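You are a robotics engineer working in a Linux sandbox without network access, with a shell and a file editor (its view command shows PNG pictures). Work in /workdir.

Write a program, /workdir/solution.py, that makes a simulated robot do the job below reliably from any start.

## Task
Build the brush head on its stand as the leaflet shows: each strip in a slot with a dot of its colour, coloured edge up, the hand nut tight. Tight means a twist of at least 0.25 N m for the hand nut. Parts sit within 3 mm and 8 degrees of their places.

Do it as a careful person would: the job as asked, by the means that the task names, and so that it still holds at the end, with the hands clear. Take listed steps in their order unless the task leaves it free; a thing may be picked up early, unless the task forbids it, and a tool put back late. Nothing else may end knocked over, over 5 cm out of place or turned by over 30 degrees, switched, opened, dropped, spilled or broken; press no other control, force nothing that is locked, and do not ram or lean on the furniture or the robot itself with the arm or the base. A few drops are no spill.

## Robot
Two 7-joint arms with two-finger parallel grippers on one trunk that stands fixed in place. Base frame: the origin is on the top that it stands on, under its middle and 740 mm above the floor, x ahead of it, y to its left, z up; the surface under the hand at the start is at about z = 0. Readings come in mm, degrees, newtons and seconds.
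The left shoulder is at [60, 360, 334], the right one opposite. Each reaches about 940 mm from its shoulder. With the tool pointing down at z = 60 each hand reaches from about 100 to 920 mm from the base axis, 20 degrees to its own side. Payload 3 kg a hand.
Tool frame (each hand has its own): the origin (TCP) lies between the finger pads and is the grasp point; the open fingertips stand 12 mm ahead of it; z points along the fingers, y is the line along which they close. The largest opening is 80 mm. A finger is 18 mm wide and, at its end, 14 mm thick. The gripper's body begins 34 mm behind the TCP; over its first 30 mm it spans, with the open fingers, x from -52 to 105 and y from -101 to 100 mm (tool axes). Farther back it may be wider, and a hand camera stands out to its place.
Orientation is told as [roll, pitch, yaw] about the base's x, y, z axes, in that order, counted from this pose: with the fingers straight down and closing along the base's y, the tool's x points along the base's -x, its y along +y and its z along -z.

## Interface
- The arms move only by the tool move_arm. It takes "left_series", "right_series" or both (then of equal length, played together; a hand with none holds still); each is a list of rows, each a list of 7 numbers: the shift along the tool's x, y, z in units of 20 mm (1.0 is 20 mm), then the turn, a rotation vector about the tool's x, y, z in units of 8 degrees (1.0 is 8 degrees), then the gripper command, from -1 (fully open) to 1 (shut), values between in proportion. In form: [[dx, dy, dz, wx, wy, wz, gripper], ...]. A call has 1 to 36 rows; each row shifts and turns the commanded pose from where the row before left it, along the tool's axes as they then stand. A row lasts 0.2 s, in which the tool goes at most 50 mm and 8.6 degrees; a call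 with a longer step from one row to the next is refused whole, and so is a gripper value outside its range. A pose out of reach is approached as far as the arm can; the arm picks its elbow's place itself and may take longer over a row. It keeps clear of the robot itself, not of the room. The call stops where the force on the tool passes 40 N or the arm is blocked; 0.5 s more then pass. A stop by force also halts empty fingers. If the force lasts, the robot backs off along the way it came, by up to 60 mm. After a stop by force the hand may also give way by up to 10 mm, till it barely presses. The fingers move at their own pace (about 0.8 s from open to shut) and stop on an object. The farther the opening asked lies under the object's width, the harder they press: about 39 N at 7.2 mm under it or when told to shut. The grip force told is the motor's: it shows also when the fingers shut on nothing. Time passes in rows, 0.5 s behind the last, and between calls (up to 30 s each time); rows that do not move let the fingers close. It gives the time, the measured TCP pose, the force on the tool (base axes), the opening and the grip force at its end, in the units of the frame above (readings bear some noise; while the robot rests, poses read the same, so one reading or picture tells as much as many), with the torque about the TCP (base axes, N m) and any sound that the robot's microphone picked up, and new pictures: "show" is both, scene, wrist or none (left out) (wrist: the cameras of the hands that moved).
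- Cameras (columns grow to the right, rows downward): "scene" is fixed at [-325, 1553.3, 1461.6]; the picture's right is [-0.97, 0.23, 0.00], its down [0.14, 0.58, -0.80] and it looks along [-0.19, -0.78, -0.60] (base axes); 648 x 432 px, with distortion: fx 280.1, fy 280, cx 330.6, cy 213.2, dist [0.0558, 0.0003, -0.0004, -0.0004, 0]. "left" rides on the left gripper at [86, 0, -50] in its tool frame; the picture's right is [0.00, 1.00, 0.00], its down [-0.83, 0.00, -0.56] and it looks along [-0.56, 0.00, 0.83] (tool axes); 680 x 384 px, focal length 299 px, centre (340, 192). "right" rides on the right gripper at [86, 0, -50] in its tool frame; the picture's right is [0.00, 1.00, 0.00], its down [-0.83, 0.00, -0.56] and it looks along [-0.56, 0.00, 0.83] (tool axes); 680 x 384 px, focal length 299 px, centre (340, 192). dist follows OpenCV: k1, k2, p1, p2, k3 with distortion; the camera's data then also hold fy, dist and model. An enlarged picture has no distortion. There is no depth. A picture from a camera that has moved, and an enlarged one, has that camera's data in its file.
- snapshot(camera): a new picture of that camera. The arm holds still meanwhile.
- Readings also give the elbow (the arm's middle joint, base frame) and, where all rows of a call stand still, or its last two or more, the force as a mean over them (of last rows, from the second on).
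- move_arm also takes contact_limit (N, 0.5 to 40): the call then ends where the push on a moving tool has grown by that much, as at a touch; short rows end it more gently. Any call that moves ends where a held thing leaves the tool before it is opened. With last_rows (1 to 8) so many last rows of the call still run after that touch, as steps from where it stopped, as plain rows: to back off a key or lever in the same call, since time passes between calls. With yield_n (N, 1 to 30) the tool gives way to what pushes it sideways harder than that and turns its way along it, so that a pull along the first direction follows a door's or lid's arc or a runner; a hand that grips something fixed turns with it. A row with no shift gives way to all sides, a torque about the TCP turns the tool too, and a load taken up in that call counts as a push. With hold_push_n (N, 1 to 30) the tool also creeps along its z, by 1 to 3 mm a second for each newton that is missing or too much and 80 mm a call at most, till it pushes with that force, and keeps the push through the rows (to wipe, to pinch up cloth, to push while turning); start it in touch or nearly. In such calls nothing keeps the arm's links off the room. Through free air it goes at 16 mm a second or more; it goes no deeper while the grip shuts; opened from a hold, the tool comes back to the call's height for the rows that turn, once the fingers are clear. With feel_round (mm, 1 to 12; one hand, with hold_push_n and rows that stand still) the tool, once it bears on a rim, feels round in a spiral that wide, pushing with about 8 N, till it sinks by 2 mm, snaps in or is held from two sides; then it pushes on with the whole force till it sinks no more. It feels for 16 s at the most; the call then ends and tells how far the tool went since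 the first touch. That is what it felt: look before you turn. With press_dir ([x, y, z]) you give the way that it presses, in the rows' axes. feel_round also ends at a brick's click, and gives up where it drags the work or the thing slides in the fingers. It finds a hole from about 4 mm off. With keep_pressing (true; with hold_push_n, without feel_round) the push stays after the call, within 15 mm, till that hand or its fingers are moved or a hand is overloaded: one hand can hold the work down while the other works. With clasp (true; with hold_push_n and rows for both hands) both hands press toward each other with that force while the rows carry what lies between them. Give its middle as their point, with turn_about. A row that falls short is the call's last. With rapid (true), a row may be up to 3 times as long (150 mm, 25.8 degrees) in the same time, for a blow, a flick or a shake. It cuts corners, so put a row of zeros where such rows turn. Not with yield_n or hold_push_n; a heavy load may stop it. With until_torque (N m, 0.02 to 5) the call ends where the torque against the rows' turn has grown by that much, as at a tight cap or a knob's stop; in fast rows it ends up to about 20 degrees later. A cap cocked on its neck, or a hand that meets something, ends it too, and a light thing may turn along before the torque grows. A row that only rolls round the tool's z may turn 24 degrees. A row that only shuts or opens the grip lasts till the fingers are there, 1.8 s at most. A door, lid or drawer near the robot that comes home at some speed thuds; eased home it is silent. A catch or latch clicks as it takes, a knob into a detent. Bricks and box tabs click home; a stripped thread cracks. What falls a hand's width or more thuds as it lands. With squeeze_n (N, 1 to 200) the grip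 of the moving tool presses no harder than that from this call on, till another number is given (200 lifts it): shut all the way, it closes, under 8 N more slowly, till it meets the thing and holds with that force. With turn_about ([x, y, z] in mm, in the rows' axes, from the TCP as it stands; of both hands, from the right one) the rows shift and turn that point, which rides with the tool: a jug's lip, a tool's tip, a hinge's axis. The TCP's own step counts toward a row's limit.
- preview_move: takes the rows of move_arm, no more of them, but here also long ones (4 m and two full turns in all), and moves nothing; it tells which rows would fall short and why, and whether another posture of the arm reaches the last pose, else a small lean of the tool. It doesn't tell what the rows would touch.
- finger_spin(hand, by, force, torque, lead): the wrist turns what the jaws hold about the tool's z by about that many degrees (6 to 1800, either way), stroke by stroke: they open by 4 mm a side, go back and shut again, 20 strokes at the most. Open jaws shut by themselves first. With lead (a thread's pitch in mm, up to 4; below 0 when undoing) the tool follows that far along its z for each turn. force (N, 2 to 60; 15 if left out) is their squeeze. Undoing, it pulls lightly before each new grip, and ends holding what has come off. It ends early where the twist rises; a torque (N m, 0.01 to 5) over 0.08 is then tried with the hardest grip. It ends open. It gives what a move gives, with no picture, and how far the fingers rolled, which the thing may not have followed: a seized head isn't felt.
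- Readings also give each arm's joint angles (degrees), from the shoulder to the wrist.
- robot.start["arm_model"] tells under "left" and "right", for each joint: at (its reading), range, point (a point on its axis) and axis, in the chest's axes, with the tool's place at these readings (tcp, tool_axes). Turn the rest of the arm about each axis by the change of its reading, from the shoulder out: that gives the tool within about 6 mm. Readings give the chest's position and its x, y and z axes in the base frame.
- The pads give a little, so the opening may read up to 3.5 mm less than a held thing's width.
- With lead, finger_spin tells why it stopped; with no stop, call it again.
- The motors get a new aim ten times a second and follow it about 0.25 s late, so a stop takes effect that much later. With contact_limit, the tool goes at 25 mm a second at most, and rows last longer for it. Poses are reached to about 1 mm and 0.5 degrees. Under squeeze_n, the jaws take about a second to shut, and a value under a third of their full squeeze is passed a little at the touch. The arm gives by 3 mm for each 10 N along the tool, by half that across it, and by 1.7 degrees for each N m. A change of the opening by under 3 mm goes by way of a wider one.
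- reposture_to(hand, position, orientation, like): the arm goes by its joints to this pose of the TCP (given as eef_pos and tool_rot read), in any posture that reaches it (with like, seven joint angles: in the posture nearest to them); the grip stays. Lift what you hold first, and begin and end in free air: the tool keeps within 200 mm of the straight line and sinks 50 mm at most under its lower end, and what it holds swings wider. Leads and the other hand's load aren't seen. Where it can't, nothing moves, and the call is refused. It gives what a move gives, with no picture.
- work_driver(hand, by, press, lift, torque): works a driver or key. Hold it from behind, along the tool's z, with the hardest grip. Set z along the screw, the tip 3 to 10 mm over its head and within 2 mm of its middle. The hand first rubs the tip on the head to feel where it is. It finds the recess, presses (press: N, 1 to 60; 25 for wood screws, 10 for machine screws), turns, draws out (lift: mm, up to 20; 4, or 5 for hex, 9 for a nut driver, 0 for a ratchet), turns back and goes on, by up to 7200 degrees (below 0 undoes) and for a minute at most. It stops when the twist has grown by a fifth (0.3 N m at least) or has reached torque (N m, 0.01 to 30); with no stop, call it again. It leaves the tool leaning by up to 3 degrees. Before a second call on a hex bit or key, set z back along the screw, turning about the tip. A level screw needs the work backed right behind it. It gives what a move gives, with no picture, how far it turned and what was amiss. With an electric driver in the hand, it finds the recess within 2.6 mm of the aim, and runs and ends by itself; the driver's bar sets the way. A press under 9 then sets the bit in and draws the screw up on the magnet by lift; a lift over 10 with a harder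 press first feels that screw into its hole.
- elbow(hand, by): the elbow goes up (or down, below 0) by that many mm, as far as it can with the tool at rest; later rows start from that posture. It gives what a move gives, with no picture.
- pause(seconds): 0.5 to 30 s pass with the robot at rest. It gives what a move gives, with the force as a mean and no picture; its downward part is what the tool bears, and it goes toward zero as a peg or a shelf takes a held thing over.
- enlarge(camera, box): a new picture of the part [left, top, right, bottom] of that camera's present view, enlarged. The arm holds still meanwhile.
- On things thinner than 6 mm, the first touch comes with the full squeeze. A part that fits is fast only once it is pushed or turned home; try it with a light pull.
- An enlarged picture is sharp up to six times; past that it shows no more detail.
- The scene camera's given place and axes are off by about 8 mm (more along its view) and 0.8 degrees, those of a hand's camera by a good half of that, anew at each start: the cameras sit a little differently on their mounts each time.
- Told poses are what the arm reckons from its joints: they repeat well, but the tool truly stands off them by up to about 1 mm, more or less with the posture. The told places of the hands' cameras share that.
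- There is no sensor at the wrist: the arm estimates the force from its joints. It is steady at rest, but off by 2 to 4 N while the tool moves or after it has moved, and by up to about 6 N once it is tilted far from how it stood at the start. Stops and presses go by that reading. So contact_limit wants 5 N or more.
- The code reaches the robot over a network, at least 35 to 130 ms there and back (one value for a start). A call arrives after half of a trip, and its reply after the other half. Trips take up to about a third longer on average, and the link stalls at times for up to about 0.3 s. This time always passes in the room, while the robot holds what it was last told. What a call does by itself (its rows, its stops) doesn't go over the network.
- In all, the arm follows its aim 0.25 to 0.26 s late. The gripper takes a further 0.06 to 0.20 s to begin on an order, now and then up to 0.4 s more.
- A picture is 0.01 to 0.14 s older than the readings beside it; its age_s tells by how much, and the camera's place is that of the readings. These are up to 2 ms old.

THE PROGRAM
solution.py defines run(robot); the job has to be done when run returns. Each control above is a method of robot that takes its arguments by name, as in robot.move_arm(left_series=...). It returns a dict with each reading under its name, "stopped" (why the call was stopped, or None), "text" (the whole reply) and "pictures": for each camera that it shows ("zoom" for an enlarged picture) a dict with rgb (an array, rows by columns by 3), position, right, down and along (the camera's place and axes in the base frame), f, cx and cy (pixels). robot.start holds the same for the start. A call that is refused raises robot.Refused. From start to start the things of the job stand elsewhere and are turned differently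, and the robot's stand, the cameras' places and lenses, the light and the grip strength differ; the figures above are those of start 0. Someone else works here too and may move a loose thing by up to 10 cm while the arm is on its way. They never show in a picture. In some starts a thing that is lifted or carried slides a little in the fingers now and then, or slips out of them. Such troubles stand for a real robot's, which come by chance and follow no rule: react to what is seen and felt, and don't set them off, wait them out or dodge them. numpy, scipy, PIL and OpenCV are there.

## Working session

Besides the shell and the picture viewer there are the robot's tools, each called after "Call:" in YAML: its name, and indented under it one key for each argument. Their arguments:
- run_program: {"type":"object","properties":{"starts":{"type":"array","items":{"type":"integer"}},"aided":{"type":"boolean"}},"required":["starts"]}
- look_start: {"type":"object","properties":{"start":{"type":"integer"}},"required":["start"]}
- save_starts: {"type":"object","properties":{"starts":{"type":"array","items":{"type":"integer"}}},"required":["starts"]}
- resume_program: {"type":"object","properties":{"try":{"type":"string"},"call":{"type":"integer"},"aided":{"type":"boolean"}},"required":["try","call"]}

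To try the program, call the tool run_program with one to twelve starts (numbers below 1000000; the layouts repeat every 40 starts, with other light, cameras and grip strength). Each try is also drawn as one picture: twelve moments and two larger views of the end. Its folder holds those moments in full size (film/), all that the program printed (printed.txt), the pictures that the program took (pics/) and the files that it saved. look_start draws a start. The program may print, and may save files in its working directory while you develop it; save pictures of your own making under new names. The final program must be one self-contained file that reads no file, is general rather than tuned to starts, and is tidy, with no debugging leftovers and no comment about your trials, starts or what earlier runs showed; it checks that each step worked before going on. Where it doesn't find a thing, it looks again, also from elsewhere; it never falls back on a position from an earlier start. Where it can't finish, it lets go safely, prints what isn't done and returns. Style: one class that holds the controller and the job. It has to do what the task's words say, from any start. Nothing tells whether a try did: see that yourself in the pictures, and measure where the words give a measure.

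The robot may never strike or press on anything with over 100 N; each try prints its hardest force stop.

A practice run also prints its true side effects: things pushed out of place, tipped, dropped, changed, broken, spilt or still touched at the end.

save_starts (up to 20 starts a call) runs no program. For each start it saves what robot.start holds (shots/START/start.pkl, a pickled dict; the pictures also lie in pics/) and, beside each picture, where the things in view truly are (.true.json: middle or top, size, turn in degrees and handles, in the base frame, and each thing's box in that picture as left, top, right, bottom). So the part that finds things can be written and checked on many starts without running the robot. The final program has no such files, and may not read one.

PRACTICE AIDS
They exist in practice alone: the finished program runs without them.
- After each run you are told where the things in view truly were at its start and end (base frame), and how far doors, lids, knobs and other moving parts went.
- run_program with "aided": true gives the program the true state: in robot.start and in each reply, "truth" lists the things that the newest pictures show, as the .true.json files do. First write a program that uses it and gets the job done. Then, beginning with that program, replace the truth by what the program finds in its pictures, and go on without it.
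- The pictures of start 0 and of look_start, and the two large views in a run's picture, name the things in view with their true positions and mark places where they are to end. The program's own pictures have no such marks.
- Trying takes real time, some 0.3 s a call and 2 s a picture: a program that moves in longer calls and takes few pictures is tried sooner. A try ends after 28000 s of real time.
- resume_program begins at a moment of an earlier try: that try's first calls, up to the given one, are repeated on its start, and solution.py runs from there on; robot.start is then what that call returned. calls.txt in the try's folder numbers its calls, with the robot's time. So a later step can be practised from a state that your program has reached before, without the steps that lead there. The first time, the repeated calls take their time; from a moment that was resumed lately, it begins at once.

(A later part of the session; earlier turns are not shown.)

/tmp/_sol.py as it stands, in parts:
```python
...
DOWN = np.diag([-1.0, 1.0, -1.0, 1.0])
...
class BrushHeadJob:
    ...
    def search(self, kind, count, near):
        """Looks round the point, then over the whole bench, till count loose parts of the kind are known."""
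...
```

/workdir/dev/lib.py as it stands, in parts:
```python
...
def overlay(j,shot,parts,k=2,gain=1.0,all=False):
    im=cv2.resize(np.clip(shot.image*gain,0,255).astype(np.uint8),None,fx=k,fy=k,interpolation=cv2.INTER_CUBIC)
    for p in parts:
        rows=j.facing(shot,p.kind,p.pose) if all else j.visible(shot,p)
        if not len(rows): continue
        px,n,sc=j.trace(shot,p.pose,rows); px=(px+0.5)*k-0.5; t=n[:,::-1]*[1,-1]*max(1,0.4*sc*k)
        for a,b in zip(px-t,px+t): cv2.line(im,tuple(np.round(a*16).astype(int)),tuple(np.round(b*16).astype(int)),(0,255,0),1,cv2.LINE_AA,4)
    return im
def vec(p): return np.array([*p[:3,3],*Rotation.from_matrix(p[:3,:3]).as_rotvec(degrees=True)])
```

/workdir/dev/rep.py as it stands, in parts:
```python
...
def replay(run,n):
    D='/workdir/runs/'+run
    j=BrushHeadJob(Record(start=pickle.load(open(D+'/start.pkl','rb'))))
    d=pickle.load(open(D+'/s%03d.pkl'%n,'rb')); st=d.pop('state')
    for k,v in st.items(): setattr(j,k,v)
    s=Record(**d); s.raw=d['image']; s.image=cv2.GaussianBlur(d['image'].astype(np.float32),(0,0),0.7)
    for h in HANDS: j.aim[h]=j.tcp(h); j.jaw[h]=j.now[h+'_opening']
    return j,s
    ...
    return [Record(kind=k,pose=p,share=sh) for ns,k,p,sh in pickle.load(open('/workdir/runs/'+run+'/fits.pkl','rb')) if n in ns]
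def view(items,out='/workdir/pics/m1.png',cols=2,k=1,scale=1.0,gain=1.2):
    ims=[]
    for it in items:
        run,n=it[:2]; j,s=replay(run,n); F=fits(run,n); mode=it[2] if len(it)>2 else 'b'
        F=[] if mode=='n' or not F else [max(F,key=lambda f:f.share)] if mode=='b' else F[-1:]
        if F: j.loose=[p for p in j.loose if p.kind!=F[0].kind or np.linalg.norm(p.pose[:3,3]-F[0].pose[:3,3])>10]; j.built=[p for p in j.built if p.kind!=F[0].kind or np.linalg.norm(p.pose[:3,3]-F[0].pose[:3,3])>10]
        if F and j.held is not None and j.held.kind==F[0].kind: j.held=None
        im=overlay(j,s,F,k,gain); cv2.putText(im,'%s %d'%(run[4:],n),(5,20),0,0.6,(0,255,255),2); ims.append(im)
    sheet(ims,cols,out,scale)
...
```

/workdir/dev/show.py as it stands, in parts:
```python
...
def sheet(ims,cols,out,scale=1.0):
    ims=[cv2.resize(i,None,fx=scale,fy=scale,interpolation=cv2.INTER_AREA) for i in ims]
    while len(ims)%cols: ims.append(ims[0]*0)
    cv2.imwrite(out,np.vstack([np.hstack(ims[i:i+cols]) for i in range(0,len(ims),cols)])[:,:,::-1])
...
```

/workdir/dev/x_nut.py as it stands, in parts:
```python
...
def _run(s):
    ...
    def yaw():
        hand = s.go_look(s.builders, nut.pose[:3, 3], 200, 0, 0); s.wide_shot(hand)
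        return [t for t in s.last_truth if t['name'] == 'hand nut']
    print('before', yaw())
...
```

```bash
cd /workdir && grep -A1 "> look_in_hand" runs/024_start63/log.txt | grep "fit \[" | sed -E 's/  +/ /g' | cut -c1-150 | awk 'NR<=48 || NR%6==0'; cd dev; cat > t_63.py <<'E'
from rep import *
ims=[]
for n in (204,209,246,260):
    j,s=replay('024_start63',n); p=j.held; pr=Record(kind=p.kind,pose=s.tool@p.in_hand)
    print(vec(DOWN@p.in_hand),[t for t in s.truth if t['name']=='hand nut'],s.tool[:3,3])
    j.held=None; ims.append(overlay(j,s,[pr],1,1.2))
sheet(ims,2,'/workdir/pics/m1.png',1)
E
python3 t_63.py
```

```text
 201.0 116 fit [30] <washer [248.2 439.9 203.8] t1 y1 s0.99/41> d [-0.9 0.5 0.5 0.1 0.5 -0.7] err [-0.8 -0.1 -0.2] t0
 207.2 121 fit [31] <washer [300.2 639.8 73.2] t1 y-1 s1.00/42> d [ 0.3 0.3 -0.1 -0. -0.1 1.2] err [ 0.2 0.8 -0.8] t0
 242.8 146 fit [35] <nut [168.9 544.2 200.8] t1 y-62 s0.80/48> d [-0.8 -0.6 -0.5 1.2 0.7 0.7] err [-0.1 0.2 -0.2] t0
 252.5 151 fit [36] <nut [339.2 150.3 75.7] t1 y166 s0.85/48> d [ 0.2 1. 0.3 0.2 -0.1 0.5] err [ 0.2 -0.7 0.7] t2
 293.5 175 fit [40] <ring [192.9 298.8 206.3] t0 y-5 s1.00/76> d [ 1. 0.1 -0.4 -0.1 -0.4 -0.2] err [0.9 0.8 0.3] t0
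 298.5 182 fit [43] <ring [373.1 409.9 222.1] t0 y-119 s0.99/73> d [-0.4 -0.3 0.7 0.1 -0.1 1.1] err [-0.9 -0.1 1.1] t0
 336.2 208 fit [46] <flange [190.9 463.4 202.6] t1 y-176 s0.98/44> d [-0.1 0. 0.1 0.8 -0.5 -0.1] err [-0.1 0.4 0.6] t0
 342.4 213 fit [47] <flange [250.6 605.5 78.2] t14 y-91 s0.94/43> d [-0.2 -1. -0.1 -0.6 -0.4 -0.6] err [-0.4 0.5 0.2] t15
 376.9 236 fit [51] <flange [385.9 666.8 205.6] t1 y0 s0.95/50> d [-0.4 0.6 0.3 0.5 -0.3 0.2] err [-0.1 0.8 0.6] t0
 380.4 243 fit [54] <flange [401.1 396.4 220.4] t1 y-62 s0.95/54> d [ 0.2 -0.3 -0. -0.5 0.9 -1.5] err [0.1 0.4 0.4] t1
 411.9 268 fit [57] <hub [192. 673.4 201.7] t18 y158 s0.89/56> d [ 0.7 -0.4 -0.4 -0.1 -0.1 -0. ] err [-1. 0.4 0.7] t18
 447.3 273 fit [58] <hub [379.1 639.6 92.4] t180 y114 s0.83/63> d [-0.1 -0.4 0.4 0.2 0. -0. ] err [0.1 0.6 0.4] t0
 483.9 296 fit [62] <hub [378. 639.3 202.2] t0 y114 s0.90/54> d [ 0.6 0.3 -0.4 -0.5 -0. 0.1] err [-0. 0.3 1.2] t0
 518.2 301 fit [63] <hub [379.1 639.5 92.9] t180 y165 s0.95/54> d [ 0.2 -0.1 -0.1 0.1 -0.1 0. ] err [ 0.1 -0.5 0.9] t0
 551.2 324 fit [67] <hub [379.1 639.1 201.7] t0 y75 s0.95/55> d [ 0.1 0. -0.8 -0.3 0.3 0.5] err [0.1 0.1 0.7] t0
 587.5 329 fit [68] <hub [378.4 639.1 94. ] t180 y-150 s0.86/54> d [ 0.8 0.3 -1. 0.1 0.3 0.1] err [-0.6 0.1 1. ] t0
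 619.3 352 fit [72] <hub [379.6 640.1 202.3] t0 y30 s0.97/54> d [ 0.4 0.1 0.2 -0.1 -0.3 0.2] err [0.6 0.1 0.3] t0
 654.1 357 fit [73] <hub [379.4 639.2 92.7] t180 y-45 s0.98/54> d [ 0.3 0.5 0.6 -0.1 -0.1 -0.2] err [ 0.4 -0.8 0.7] t0
 690.0 380 fit [77] <hub [379.1 640.6 201.8] t1 y-45 s0.99/54> d [ 0.2 0.1 -0.2 0. -0.5 -0.1] err [0.1 0.6 0.8] t0
 724.2 385 fit [78] <hub [380.1 639.5 92.7] t179 y-90 s0.96/54> d [-0.2 0.1 -0.4 -0.1 -0.4 -0.1] err [1.1 0.5 0.7] t1
 757.4 408 fit [82] <hub [381.1 640.4 202.3] t0 y-0 s0.97/54> d [ 0.2 0.2 0.2 0. -0.4 -0.1] err [0.1 0.4 0.3] t0
 790.8 413 fit [83] <hub [380.1 639.6 92. ] t180 y-15 s0.96/54> d [-0.1 0.3 0.3 0.2 -0.4 -0. ] err [0.1 0.6 1. ] t0
 822.2 436 fit [87] <hub [379.4 639. 201.8] t0 y73 s0.72/52> d [ 0.6 0.4 -0.6 -0.1 -0.4 -1.7] err [ 0.4 -0. -0.2] t0
 855.4 441 fit [88] <hub [380.2 639. 92.6] t180 y75 s0.93/53> d [-0.2 0.3 0. 0.1 0.1 -0.2] err [-0.8 0. 0.6] t0
 887.6 464 fit [92] <hub [380.1 639.9 202.4] t0 y76 s0.99/54> d [ 0.4 0.1 0.1 -0.1 -0.1 0.3] err [ 0.1 -0.1 0.4] t0
 922.0 469 fit [93] <hub [379.9 639.3 92.3] t180 y-74 s0.96/54> d [ 0.4 0.3 0.3 0.1 -0.1 -0.2] err [ 0.9 -0.7 0.3] t0
 980.9 513 fit [101] <hub [379.3 640.9 201.4] t0 y14 s0.95/54> d [-0.2 0.5 0.1 0.3 -0.3 0.1] err [ 0.3 -0.1 0.4] t0
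1012.9 518 fit [102] <hub [380.1 640. 92.9] t180 y45 s0.91/54> d [-0.1 -0.1 -0. -0. -0.1 0.1] err [ 0.1 -0. 0.9] t0
1044.5 541 fit [106] <hub [379. 637.2 201.4] t0 y-45 s0.96/48> d [ 0.3 -0.8 -0.1 0.1 0.1 -0. ] err [ 0. -0.8 0.4] t0
1077.6 546 fit [107] <hub [380.1 639.2 92.8] t180 y-45 s0.93/55> d [-0.2 -0. -0.3 0.1 0. -0.2] err [ 0.1 -0.8 0.8] t0
1109.5 569 fit [111] <hub [381.1 640.3 195.1] t0 y46 s0.93/83> d [ 0.2 0. 0.3 -0.1 0. 0.2] err [0.1 0.3 1.1] t0
1142.6 574 fit [112] <hub [380.1 639.9 92.5] t180 y45 s0.94/83> d [-0. -0.3 0.2 -0. 0.1 0. ] err [0.1 0.9 0.5] t0
1179.0 597 fit [116] <hub [381.2 636.2 201.6] t3 y134 s0.76/52> d [-1.5 -0.3 1.2 2.5 -2.4 -1. ] err [ 2.2 -0.8 1.6] t0
1180.6 602 fit [117] <hub [394.2 633.3 270.1] t0 y135 s0.98/53> d [ 0.5 0. -0.3 0.2 -0.2 0.2] err [ 0.2 -0.7 0.1] t0
1188.7 613 fit [120] <hub [356.2 409.3 228.3] t0 y90 s0.90/53> d [-0.7 -0. 0.3 -0.1 0.1 -0.2] err [-0.8 -0.7 0.3] t0
1226.6 638 fit [123] <red [318.4 552.7 194.5] t0 y-91 s0.94/26> d [ 0.7 -0.2 -0.1 -0.3 -0.1 -0.8] err [ 0.4 -2.3 0.5] t0
1230.1 644 fit [125] <red [386.6 394.5 211.8] t1 y-179 s0.98/26> d [ 0.1 0.9 0.8 0. -0.7 0.8] err [-1.4 -1.5 0.8] t0
1271.1 672 fit [129] <red [362.6 553.2 198.5] t0 y-90 s0.87/40> d [ 0.9 -0. 0.6 -0.4 -0.6 -0.2] err [ 0.6 -1.8 0.5] t0
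1278.2 678 fit [131] <red [364.3 412.9 212.5] t0 y90 s0.83/40> d [-0.4 1. -0.2 0.1 0.1 -0.2] err [-0.7 0.9 0.5] t1
1311.1 703 fit [134] <red [406.8 553. 197.4] t0 y-90 s0.89/40> d [ 0.6 0.1 0.9 -0.3 -0.4 0.1] err [ 0.8 -2. 0.4] t0
1314.3 709 fit [136] <red [365. 375.3 212.8] t0 y-89 s0.95/40> d [-0.2 0. -0.7 0. 0. -0.1] err [ 1. -1.7 0.8] t1
1342.5 734 fit [139] <red [450.3 554.2 193.1] t1 y-90 s0.99/44> d [ 0.4 0.4 0.3 0.8 -0.6 0. ] err [ 0.3 -1.8 0.1] t0
1347.5 740 fit [141] <red [382.1 396.5 210.7] t0 y2 s0.89/48> d [ 0. 0.2 0. -0.2 0.3 0.3] err [2.1 0.5 0.7] t0
1382.2 766 fit [144] <blue [318. 234.3 197.6] t0 y-90 s0.88/74> d [ 1.5 0.3 -0.3 -0.1 -0.3 -0.1] err [ 0. -0.7 -0.4] t0
1386.5 772 fit [146] <blue [351.6 381. 212.7] t0 y-133 s0.93/74> d [-0.2 -0.4 0.2 -0.1 0.2 0. ] err [-1.4 -0. -0.3] t0
1423.2 798 fit [149] <blue [362.2 233.1 194.3] t0 y-90 s0.93/52> d [ 0.7 0.3 -0.5 -0.3 -0. -0.1] err [ 0.2 -0.9 0.3] t0
1427.3 804 fit [151] <blue [402.6 434.2 210.7] t0 y46 s0.91/52> d [-0.5 0.5 0. 0.1 -0.1 -0. ] err [ 0.6 1.2 -0.3] t0
1459.0 829 fit [154] <blue [405.8 233.9 194.6] t0 y-90 s0.98/53> d [ 0.1 0.3 -0.4 -0.3 -0.1 -0.1] err [ 0.8 -1.1 -0.4] t0
1611.2 924 fit [170] <flange [250.1 609.2 204.4] t0 y-5 s0.94/49> d [-0.7 0.5 0.2 0.4 0. -0.6] err [0.1 0.2 0.4] t0
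1684.0 996 fit [188] <ring [413. 407. 222.9] t0 y-61 s0.92/37> d [ 0.1 0.3 -0.1 0.7 0.9 -1.1] err [-1. -0. 1.9] t2
1819.0 1110 fit [209] <nut [340.4 639.4 208.9] t4 y-60 s0.63/40> d [-0.3 -0. 2.1 3. -2.6 0. ] err [0.4 0.4 2.9] t0
1890.4 1178 fit [226] <nut [403.6 396.2 223.7] t1 y-89 s0.79/42> d [-0. -0.1 -0. -0. 0.1 1. ] err [-0.4 0.2 2.7] t4
1950.3 1244 fit [242] <nut [379.8 151. 77. ] t6 y-118 s0.71/36> d [0.4 0.6 1.8 5.5 0.5 0.9] err [-0.2 -0. 4. ] t4
2038.2 1308 fit [256] <nut [339.5 638.6 74.8] t1 y-74 s0.29/38> d [ 0.3 -0.6 -0.2 -0.8 0.8 0. ] err [0.5 0.6 2.8] t4
2169.5 1394 fit [271] <nut [295.6 636.4 209.2] t5 y68 s0.62/41> d [-1.2 0. 2.4 2.8 -3.7 2.2] err [-0.4 -0.6 2.2] t1
2280.8 1482 fit [290] <nut [404.6 396.5 225.1] t3 y89 s0.74/39> d [-0.2 -0. -0.4 -0.8 0.6 -0.5] err [-0.4 -0.5 3.1] t3
2337.4 1548 fit [308] <nut [405.8 396.4 223.1] t4 y84 s0.23/34> d [ 0. -0.7 0.2 0.9 -1.2 -2.9] err [ 0.8 -0.6 5.1] t1
2410.8 1606 fit [321] <nut [378.2 638.1 76.6] t1 y-118 s0.46/26> d [ 1.5 -1.3 -1. -0.4 0.3 -2.7] err [-0.8 -0.9 2.6] t6
2532.5 1690 fit [336] <nut [379.1 152.6 75.8] t1 y-103 s0.40/40> d [-0.5 -0.5 0.5 -0.4 -1. -0.2] err [ 2.1 -0.4 2.8] t5
2657.7 1776 fit [353] <nut [403.1 395.3 223.6] t1 y-0 s0.78/44> d [-0.5 -0.4 0.1 0.9 -0.2 -0.5] err [0.1 0.3 2.6] t4
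2714.1 1842 fit [371] <nut [402.6 394.9 223.5] t1 y-0 s0.77/41> d [ 0.3 -0.6 -0.1 -0.1 0.1 -0.7] err [-0.4 -0.1 2.5] t4
2848.6 1945 fit [391] <nut [379.8 639.1 76.4] t3 y136 s0.39/40> d [-0.3 0.2 0.9 -1.3 -2.3 -0.3] err [-0.2 0.1 3.4] t4
2974.6 2031 fit [406] <nut [381.6 638.9 208.7] t5 y90 s0.72/44> d [ 0.2 0.2 1.8 -3.5 3.6 -0.2] err [ 0.6 -0.1 2.7] t0
[ -0.29   0.    -9.13   0.1    0.   179.95] [{'name': 'hand nut', 'centre': [338.0, 153.0, 206.0], 'size': [40.0, 38.0, 16.0], 'yaw': -172.0, 'tilt': 0, 'foot_top_z': [198.0, 214.0]}] [338.  152.5 215.6]
[  0.15   0.    -8.12   0.05  -0.13 -44.74] [{'name': 'hand nut', 'centre': [340.0, 639.0, 206.0], 'size': [40.0, 38.0, 16.0], 'yaw': -173.0, 'tilt': 0, 'foot_top_z': [198.0, 215.0]}] [340.4 639.1 214.9]
[ -0.23   0.    -7.71  -0.04  -0.02 134.97] [{'name': 'hand nut', 'centre': [379.0, 152.0, 206.0], 'size': [40.0, 38.0, 16.0], 'yaw': -7.0, 'tilt': 0, 'foot_top_z': [198.0, 214.0]}] [379.5 151.7 214.6]
[ 0.18  0.   -8.47 -0.   -0.   90.05] [{'name': 'hand nut', 'centre': [340.0, 639.0, 207.0], 'size': [40.0, 38.0, 16.0], 'yaw': -78.0, 'tilt': 0, 'foot_top_z': [198.0, 215.0]}] [339.5 638.  215.2]
```

View /workdir/pics/m1.png

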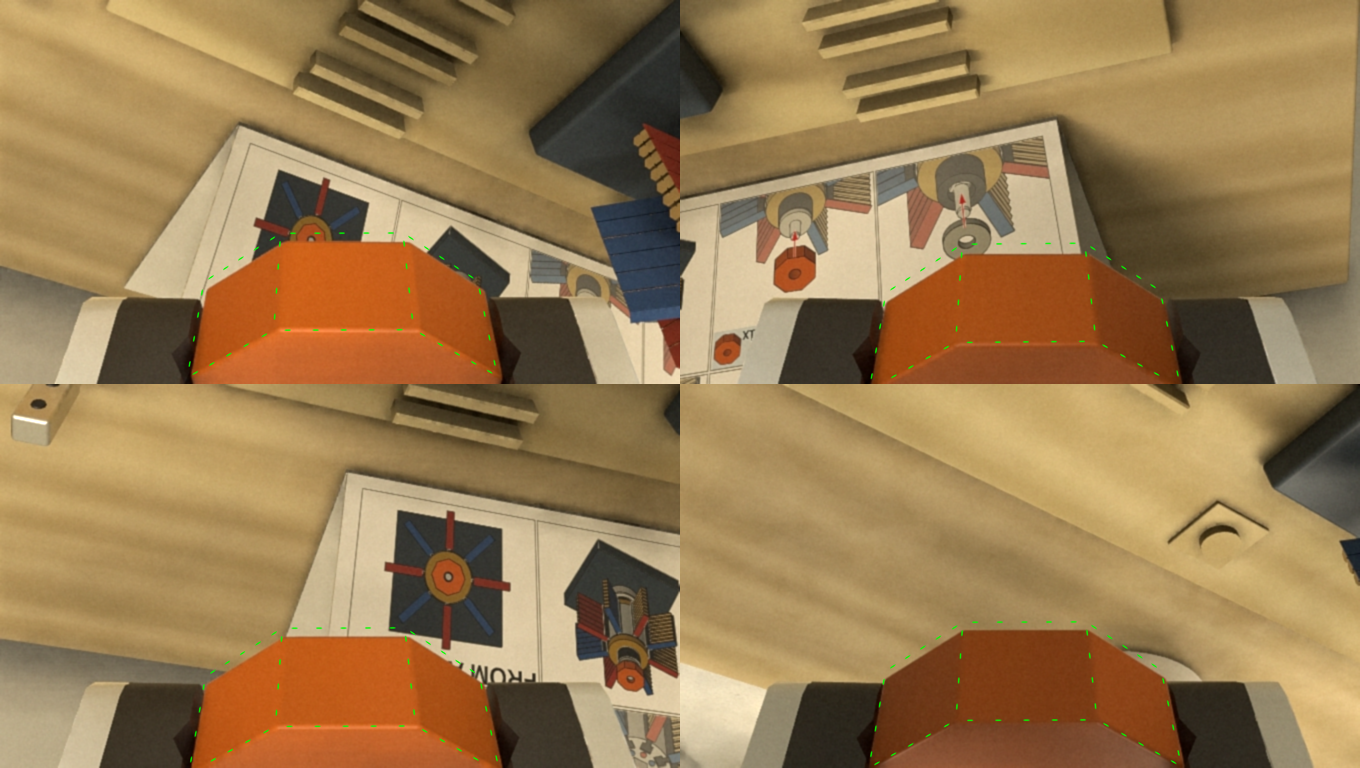

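```bash
cd /workdir && for r in runs/024_*; do awk '/> do_step nut/{f=1} f' $r/log.txt | grep -A1 "> look_in_hand" | grep "fit \[" | head -2 | sed -E 's/  +/ /g' | cut -c1-130 | sed "s/^/${r: -2} /"; done; cd dev; cat > t_63.py <<'E'
from rep import *
import re
ims=[]
for run in ('024_start11','024_start37','024_start46','024_start79'):
    L=open('/workdir/runs/%s/log.txt'%run).read(); L=L[L.index('> do_step nut'):]
    n=int(re.search(r'> look_in_hand\n.*fit \[(\d+)\]',L)[1])
    j,s=replay(run,n); p=j.held; pr=Record(kind=p.kind,pose=s.tool@p.in_hand)
    j.held=None; ims.append(overlay(j,s,[pr],1,1.2))
sheet(ims,2,'/workdir/pics/m1.png',1)
E
python3 t_63.py
```

```text
11  873.6 660 fit [128] <nut [370.2 -35.3 207.6] t0 y-122 s0.74/93> d [-0.3 0.2 -0. 0.5 -0.1 0.3] err [ 0.2 -0.3 0.6] t0
11  877.6 667 fit [131] <nut [339.4 220.5 221.7] t0 y-90 s0.78/95> d [ 0. 0.2 0. -0.2 -0.4 -0.4] err [ 0.4 0.5 -0.3] t0
19  746.8 589 fit [111] <nut [ 252.3 -191.9 207.2] t0 y30 s0.75/93> d [0.3 0.4 0.2 0.2 0.5 0.4] err [0.3 0.1 0.2] t0
19  751.6 596 fit [114] <nut [373.5 11.3 221.9] t0 y-30 s0.79/94> d [-0.2 0.1 -0.2 0.1 0.3 0.2] err [0.5 0.3 0.9] t0
24  775.4 600 fit [111] <nut [132.6 -68.8 208. ] t0 y-47 s0.73/81> d [ 0.4 -1.3 0.6 -0.3 -0.4 -0.7] err [-0.4 -0.8 -0. ] t0
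24  782.0 607 fit [114] <nut [350. 55.9 222.8] t0 y149 s0.79/89> d [-0.7 1.3 -0. 0.3 -0.2 -1.1] err [ 1. -0.1 -0.2] t0
29  816.5 638 fit [119] <nut [139. 44.7 206.8] t0 y-1 s0.74/94> d [-0. 0.1 -0.2 0. 0.3 -0. ] err [-0. -0.3 -0.2] t0
29  821.2 645 fit [122] <nut [333.1 176.9 221.7] t1 y60 s0.75/94> d [-0.1 -0.5 0.1 0.3 0.2 -0.2] err [ 0.1 -0.1 0.7] t0
30  753.7 587 fit [111] <nut [251.5 -75.6 207.6] t0 y-150 s0.75/95> d [0. 0.9 1. 0.3 0.3 0.4] err [-0.5 -0.6 0.6] t0
30  758.9 594 fit [114] <nut [374.6 10.7 221.9] t1 y-30 s0.80/92> d [-0.5 -0.6 -0.4 0.4 -0. 0.3] err [-0.4 -0.3 -0.1] t1
33  883.9 667 fit [113] <nut [ 396.5 -171.5 207.4] t0 y11 s0.82/93> d [-0. -0.1 0.6 -0.4 -0.2 -0.2] err [-0.5 -0.5 0.4] t0
33  888.2 674 fit [116] <nut [398.2 75.3 222.8] t0 y-25 s0.76/95> d [ 0.1 -0.1 -0.2 -0.2 0.5 4.8] err [-0.8 0.3 0.8] t0
36  676.2 560 fit [106] <nut [ 256.7 -181.7 206.6] t1 y5 s0.79/93> d [-0.4 -0.4 0.6 -0.1 1.2 0.3] err [-0.3 0.3 0.6] t0
36  680.3 567 fit [109] <nut [374. 61.1 222.5] t1 y-29 s0.78/93> d [ 0.2 0.3 0. -0.4 0.3 0.5] err [-0. 0.1 0.5] t1
37  824.7 621 fit [117] <nut [153.8 -63.3 208. ] t0 y60 s0.74/95> d [-0.5 0.3 0.8 -0.2 -0.2 0.9] err [-0.2 0.7 1. ] t0
37  829.8 628 fit [120] <nut [390.8 70.4 222.3] t1 y-0 s0.86/92> d [ 0.7 -0.1 -0.2 0.2 0.8 -0.6] err [-0.2 0.4 0.3] t0
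46  818.6 623 fit [117] <nut [196.8 58.8 208.8] t20 y0 s0.75/95> d [ 1.3 0.5 1.2 -0.1 -1.2 0.8] err [-0.2 -0.2 0.8] t19
46  856.8 655 fit [122] <nut [270.6 96.5 201.9] t0 y12 s0.99/47> d [ 0.1 0.4 0.6 0.3 -0.1 0.1] err [-0.4 -0.5 0.9] t0
51  888.6 645 fit [120] <nut [369.9 -35.8 207.6] t1 y13 s0.76/95> d [ 0.1 0. 1.1 -0.8 -0.6 0.2] err [-0.1 -0.8 0.6] t1
51  893.6 652 fit [123] <nut [333. 178.2 222.7] t0 y120 s0.76/91> d [ 0.1 0.2 -0.1 0.5 0.2 -0.3] err [-1. -0.8 0.7] t0
63 1778.8 1082 fit [204] <nut [337.3 152.7 208.3] t5 y-150 s0.58/44> d [ 0.2 -0.5 1.8 -0.1 4.6 -1. ] err [-0.7 -0.3 2.3] t0
63 1785.6 1087 fit [205] <nut [339.9 639.7 75.4] t0 y-151 s0.58/44> d [-0.2 -0.2 0. -0.1 0.5 -0. ] err [-0.1 0.7 2.4] t5
79  893.2 652 fit [127] <nut [393.9 235.1 207.5] t1 y-2 s0.74/95> d [-0.3 0.5 0.5 0.8 0.5 0.1] err [-0.1 0.1 0.5] t1
79  899.1 659 fit [130] <nut [364.8 459.3 222.8] t0 y-91 s0.76/88> d [ 0.5 -0.8 -0.2 0. 0.1 -0.5] err [-0.2 0.3 0.8] t1
```

View /workdir/pics/m1.png

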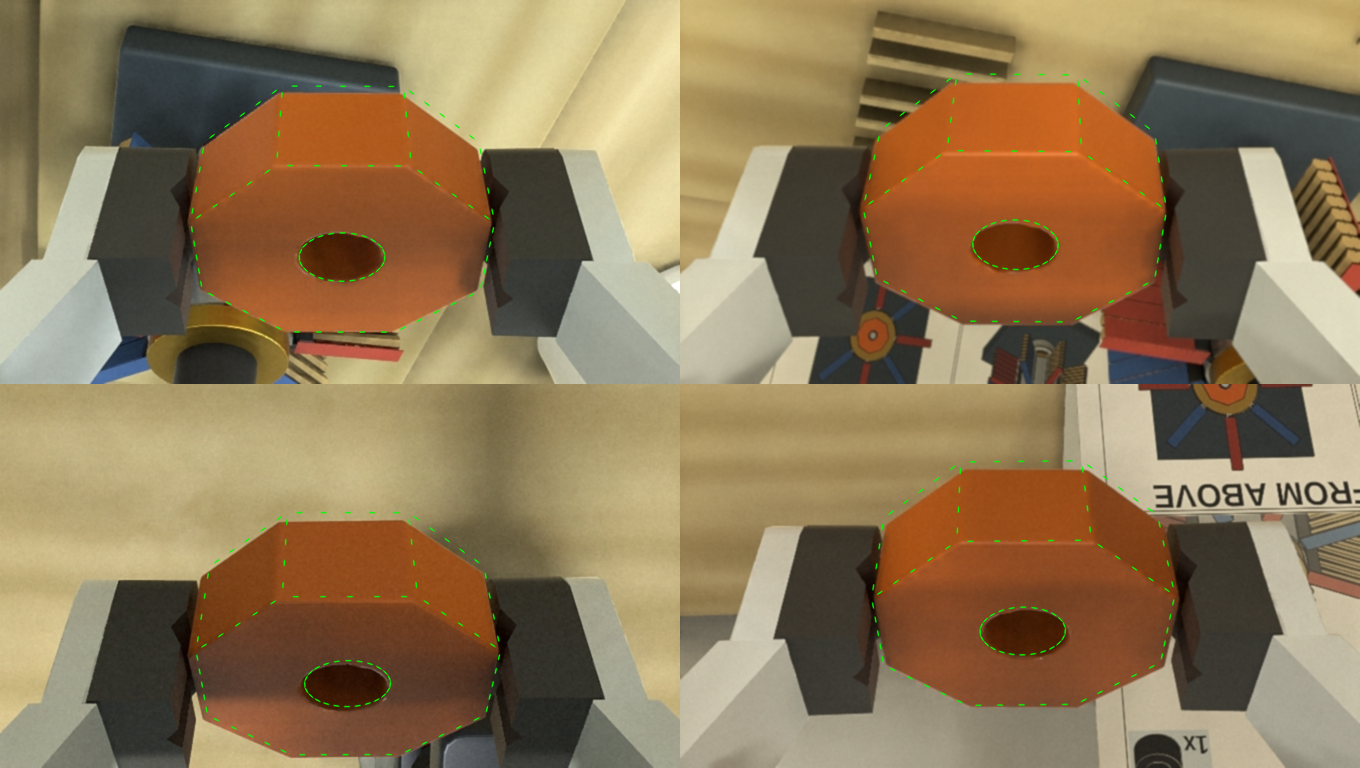

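```bash
cd /workdir && ls && ls dev src && wc -l src/*.py && cat src/10_head.py
```

```text
dev
pics
runs
shots
solution.py
src
start0
tab.py
tab2.py
dev:
base.py
build.sh
collect.py
data.py
ed.py
fails.sh
hook.py
ins.py
kin.py
lg.sh
lib.py
mk_pairs.py
mont.py
rep.py
show.py
t_63.py
t_all.py
t_base.py
t_base2.py
t_bias.py
t_bu.py
t_bu2.py
t_cal.py
t_cal2.py
t_cal3.py
t_col.py
t_fing.py
t_flat.py
t_hue.py
t_inh.py
t_ko.py
t_land.py
t_lost.py
t_lost2.py
t_m.py
t_map.py
t_mount.py
t_near.py
t_near2.py
t_own.py
t_pairs.py
t_plan.py
t_plan2.py
t_pv.py
t_r11.py
t_r11b.py
t_rack.py
t_rec.py
t_rect.py
t_ref.py
t_res.py
t_res2.py
t_rs.py
t_rs2.py
t_s24.py
t_s29.py
t_seed.py
t_seed2.py
t_self.py
t_strip.py
t_tip.py
t_v.py
x_drop.py
x_nut.py
x_probe.py
x_probe2.py
x_probe3.py

src:
10_head.py
20_motion.py
30_camera.py
40_fit.py
50_find.py
60_grasp.py
70_job.py
   120 src/10_head.py
   435 src/20_motion.py
    92 src/30_camera.py
   207 src/40_fit.py
   434 src/50_find.py
   460 src/60_grasp.py
   273 src/70_job.py
  2021 total
"""Builds the sanding brush head on its stand with two arms and their hand cameras.

Lengths are in mm and angles in degrees; poses are 4 x 4 matrices in the base frame.
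"""
import re
from itertools import product
from types import SimpleNamespace as Record

import cv2
import numpy as np
from scipy.spatial.transform import Rotation

HANDS = ("left", "right")
X, Y, Z = np.eye(3)
DOWN = np.diag([-1.0, 1.0, -1.0, 1.0])
PARKED = np.array([0.0, -30, 0, 80, 0, 80, 0])
CARRY_HEIGHT = 215.0
WOBBLE = (0.3, 0.3, 0.3, 0.04, 0.04, 0.04)

# The kit, from the leaflet and the parts' sizes. Radius and height of the round parts:
ROUND = {"ring": (16.0, 16.0), "flange": (28.0, 8.0), "hub": (29.0, 50.0), "washer": (15.0, 4.0), "nut": (20.0, 16.0)}
BORE = {"ring": 9.15, "flange": 9.1, "washer": 5.35, "nut": 5.4}
CHAMFER = {"ring": 0.14, "flange": 0.12, "washer": 0.115, "nut": 0.1}
DOT_RADIUS = 13.17
STRIP = np.array([58.0, 9.4, 49.5])
AROUND_HOLDER = np.array([*product([-31.5], (-7, 7), (-22, -8, 8, 22)), *product((-27, -12), (-7, 7), (-27.2, 27.2))])
COLOURS = ("red", "blue")
STEPS = ("ring", "flange", "hub") + ("red",) * 4 + ("blue",) * 4 + ("flange", "ring", "washer", "nut")
NAMES = {"ring": "spacer ring", "flange": "end flange", "hub": "hub", "red": "red strip", "blue": "blue strip",
         "washer": "washer", "nut": "hand nut"}
THREAD_PITCH = 1.5
# The twist that is asked of the wrist for the nut, and the least that counts as tight, in N m:
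FIRM, TIGHT = 0.5, 0.33
# Heights over the underside of the stand:
PLATE, COLLAR, HUB_MIDDLE, SHOULDER, TIP = 18.0, 30.0, 79.2, 126.0, 146.0
BOARD_TOP, POST_TOP = 12.0, 20.0
GRID = 2.0
SLOT_RADIUS, LEAD_IN = 46.8, 0.7
MOST_LEAN = 53

# How many mm of its height the pads should cover on each part, best first.
OVERLAPS = {"ring": (14, 11, 8), "flange": (6.4, 5.2, 9, 13), "hub": (24, 18, 12), "washer": (7.5, 6, 2.6), "nut": (12, 9.5, 7),
            "red": (19, 14.5, 10.5, 7.8), "blue": (19, 14.5, 10.5, 7.8)}
# How far a part may lean in the fingers and still be mounted without a new grip.
MOST_PITCH = {"ring": 24, "flange": 16, "hub": 16, "washer": 24, "nut": 4, "red": 40, "blue": 40}
# Offsets along the seat's x and y for further tries when a part doesn't go on.
NUDGES = ((0, 0), (0.8, 0), (-0.8, 0), (0, 0.9), (0, -0.9), (1.6, 0), (-1.6, 0), (0.8, 0.9), (0.8, -0.9))


def shift(x=0.0, y=0.0, z=0.0):
    pose = np.eye(4)
    pose[:3, 3] = x, y, z
    return pose


def turn(axis, angle):
    pose = np.eye(4)
    pose[:3, :3] = Rotation.from_rotvec(np.multiply(axis, angle), degrees=True).as_matrix()
    return pose


def apply(pose, points):
    return points @ np.swapaxes(pose[..., :3, :3], -1, -2) + pose[..., None, :3, 3]


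def unit(vectors):
    return vectors / np.maximum(np.linalg.norm(vectors, axis=-1, keepdims=True), 1e-9)


def tilt_of(pose):
    return np.degrees(np.arccos(np.clip(pose[..., 2, 2], -1, 1)))


def yaw_of(pose):
    return np.degrees(np.arctan2(pose[..., 1, 0], pose[..., 0, 0]))


def ramp(values, start, end):
    return np.clip((values - start) / (end - start), 0, 1)


def wrap(angle, period=360.0):
    return (angle + period / 2) % period - period / 2


def estimate(pose, sigma, kind=None):
    """An uncertain pose, with the spread of its shifts and turns along its own axes."""
    return Record(kind=kind, pose=pose, prior=pose, sigma=np.array(sigma, float), share=0.0, seen=0, flat=False)


inv = np.linalg.inv


class BrushHeadJob:
    """The controller of both arms and the job that they do."""

    def __init__(self, robot):
        self.robot = robot
        self.now = robot.start
        self.arm = {hand: self.read_arm_model(hand) for hand in HANDS}
        self.aim = {hand: self.tcp(hand) for hand in HANDS}
        self.berth = dict(self.aim)
        self.jaw = {hand: 80.0 for hand in HANDS}
        self.lens = {hand: estimate(np.eye(4), (5, 5, 5, 0.8, 0.8, 0.8)) for hand in HANDS}
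        self.mount = {hand: inv(self.tcp(hand)) @ self.told_camera(self.now["pictures"][hand]) for hand in HANDS}
        self.frame = np.shape(self.now["pictures"]["left"]["rgb"])[:2]
        self.focal = self.now["pictures"]["left"]["f"]
        self.wood = {}
        self.parked = set()
        self.builders = HANDS
        self.held = None
        self.board = None
        self.leaflet = None
        self.stand = None
        self.loose = []
        self.built = []
        self.setbacks = []
        self.last_seen = None
        self.outlines = {}
```

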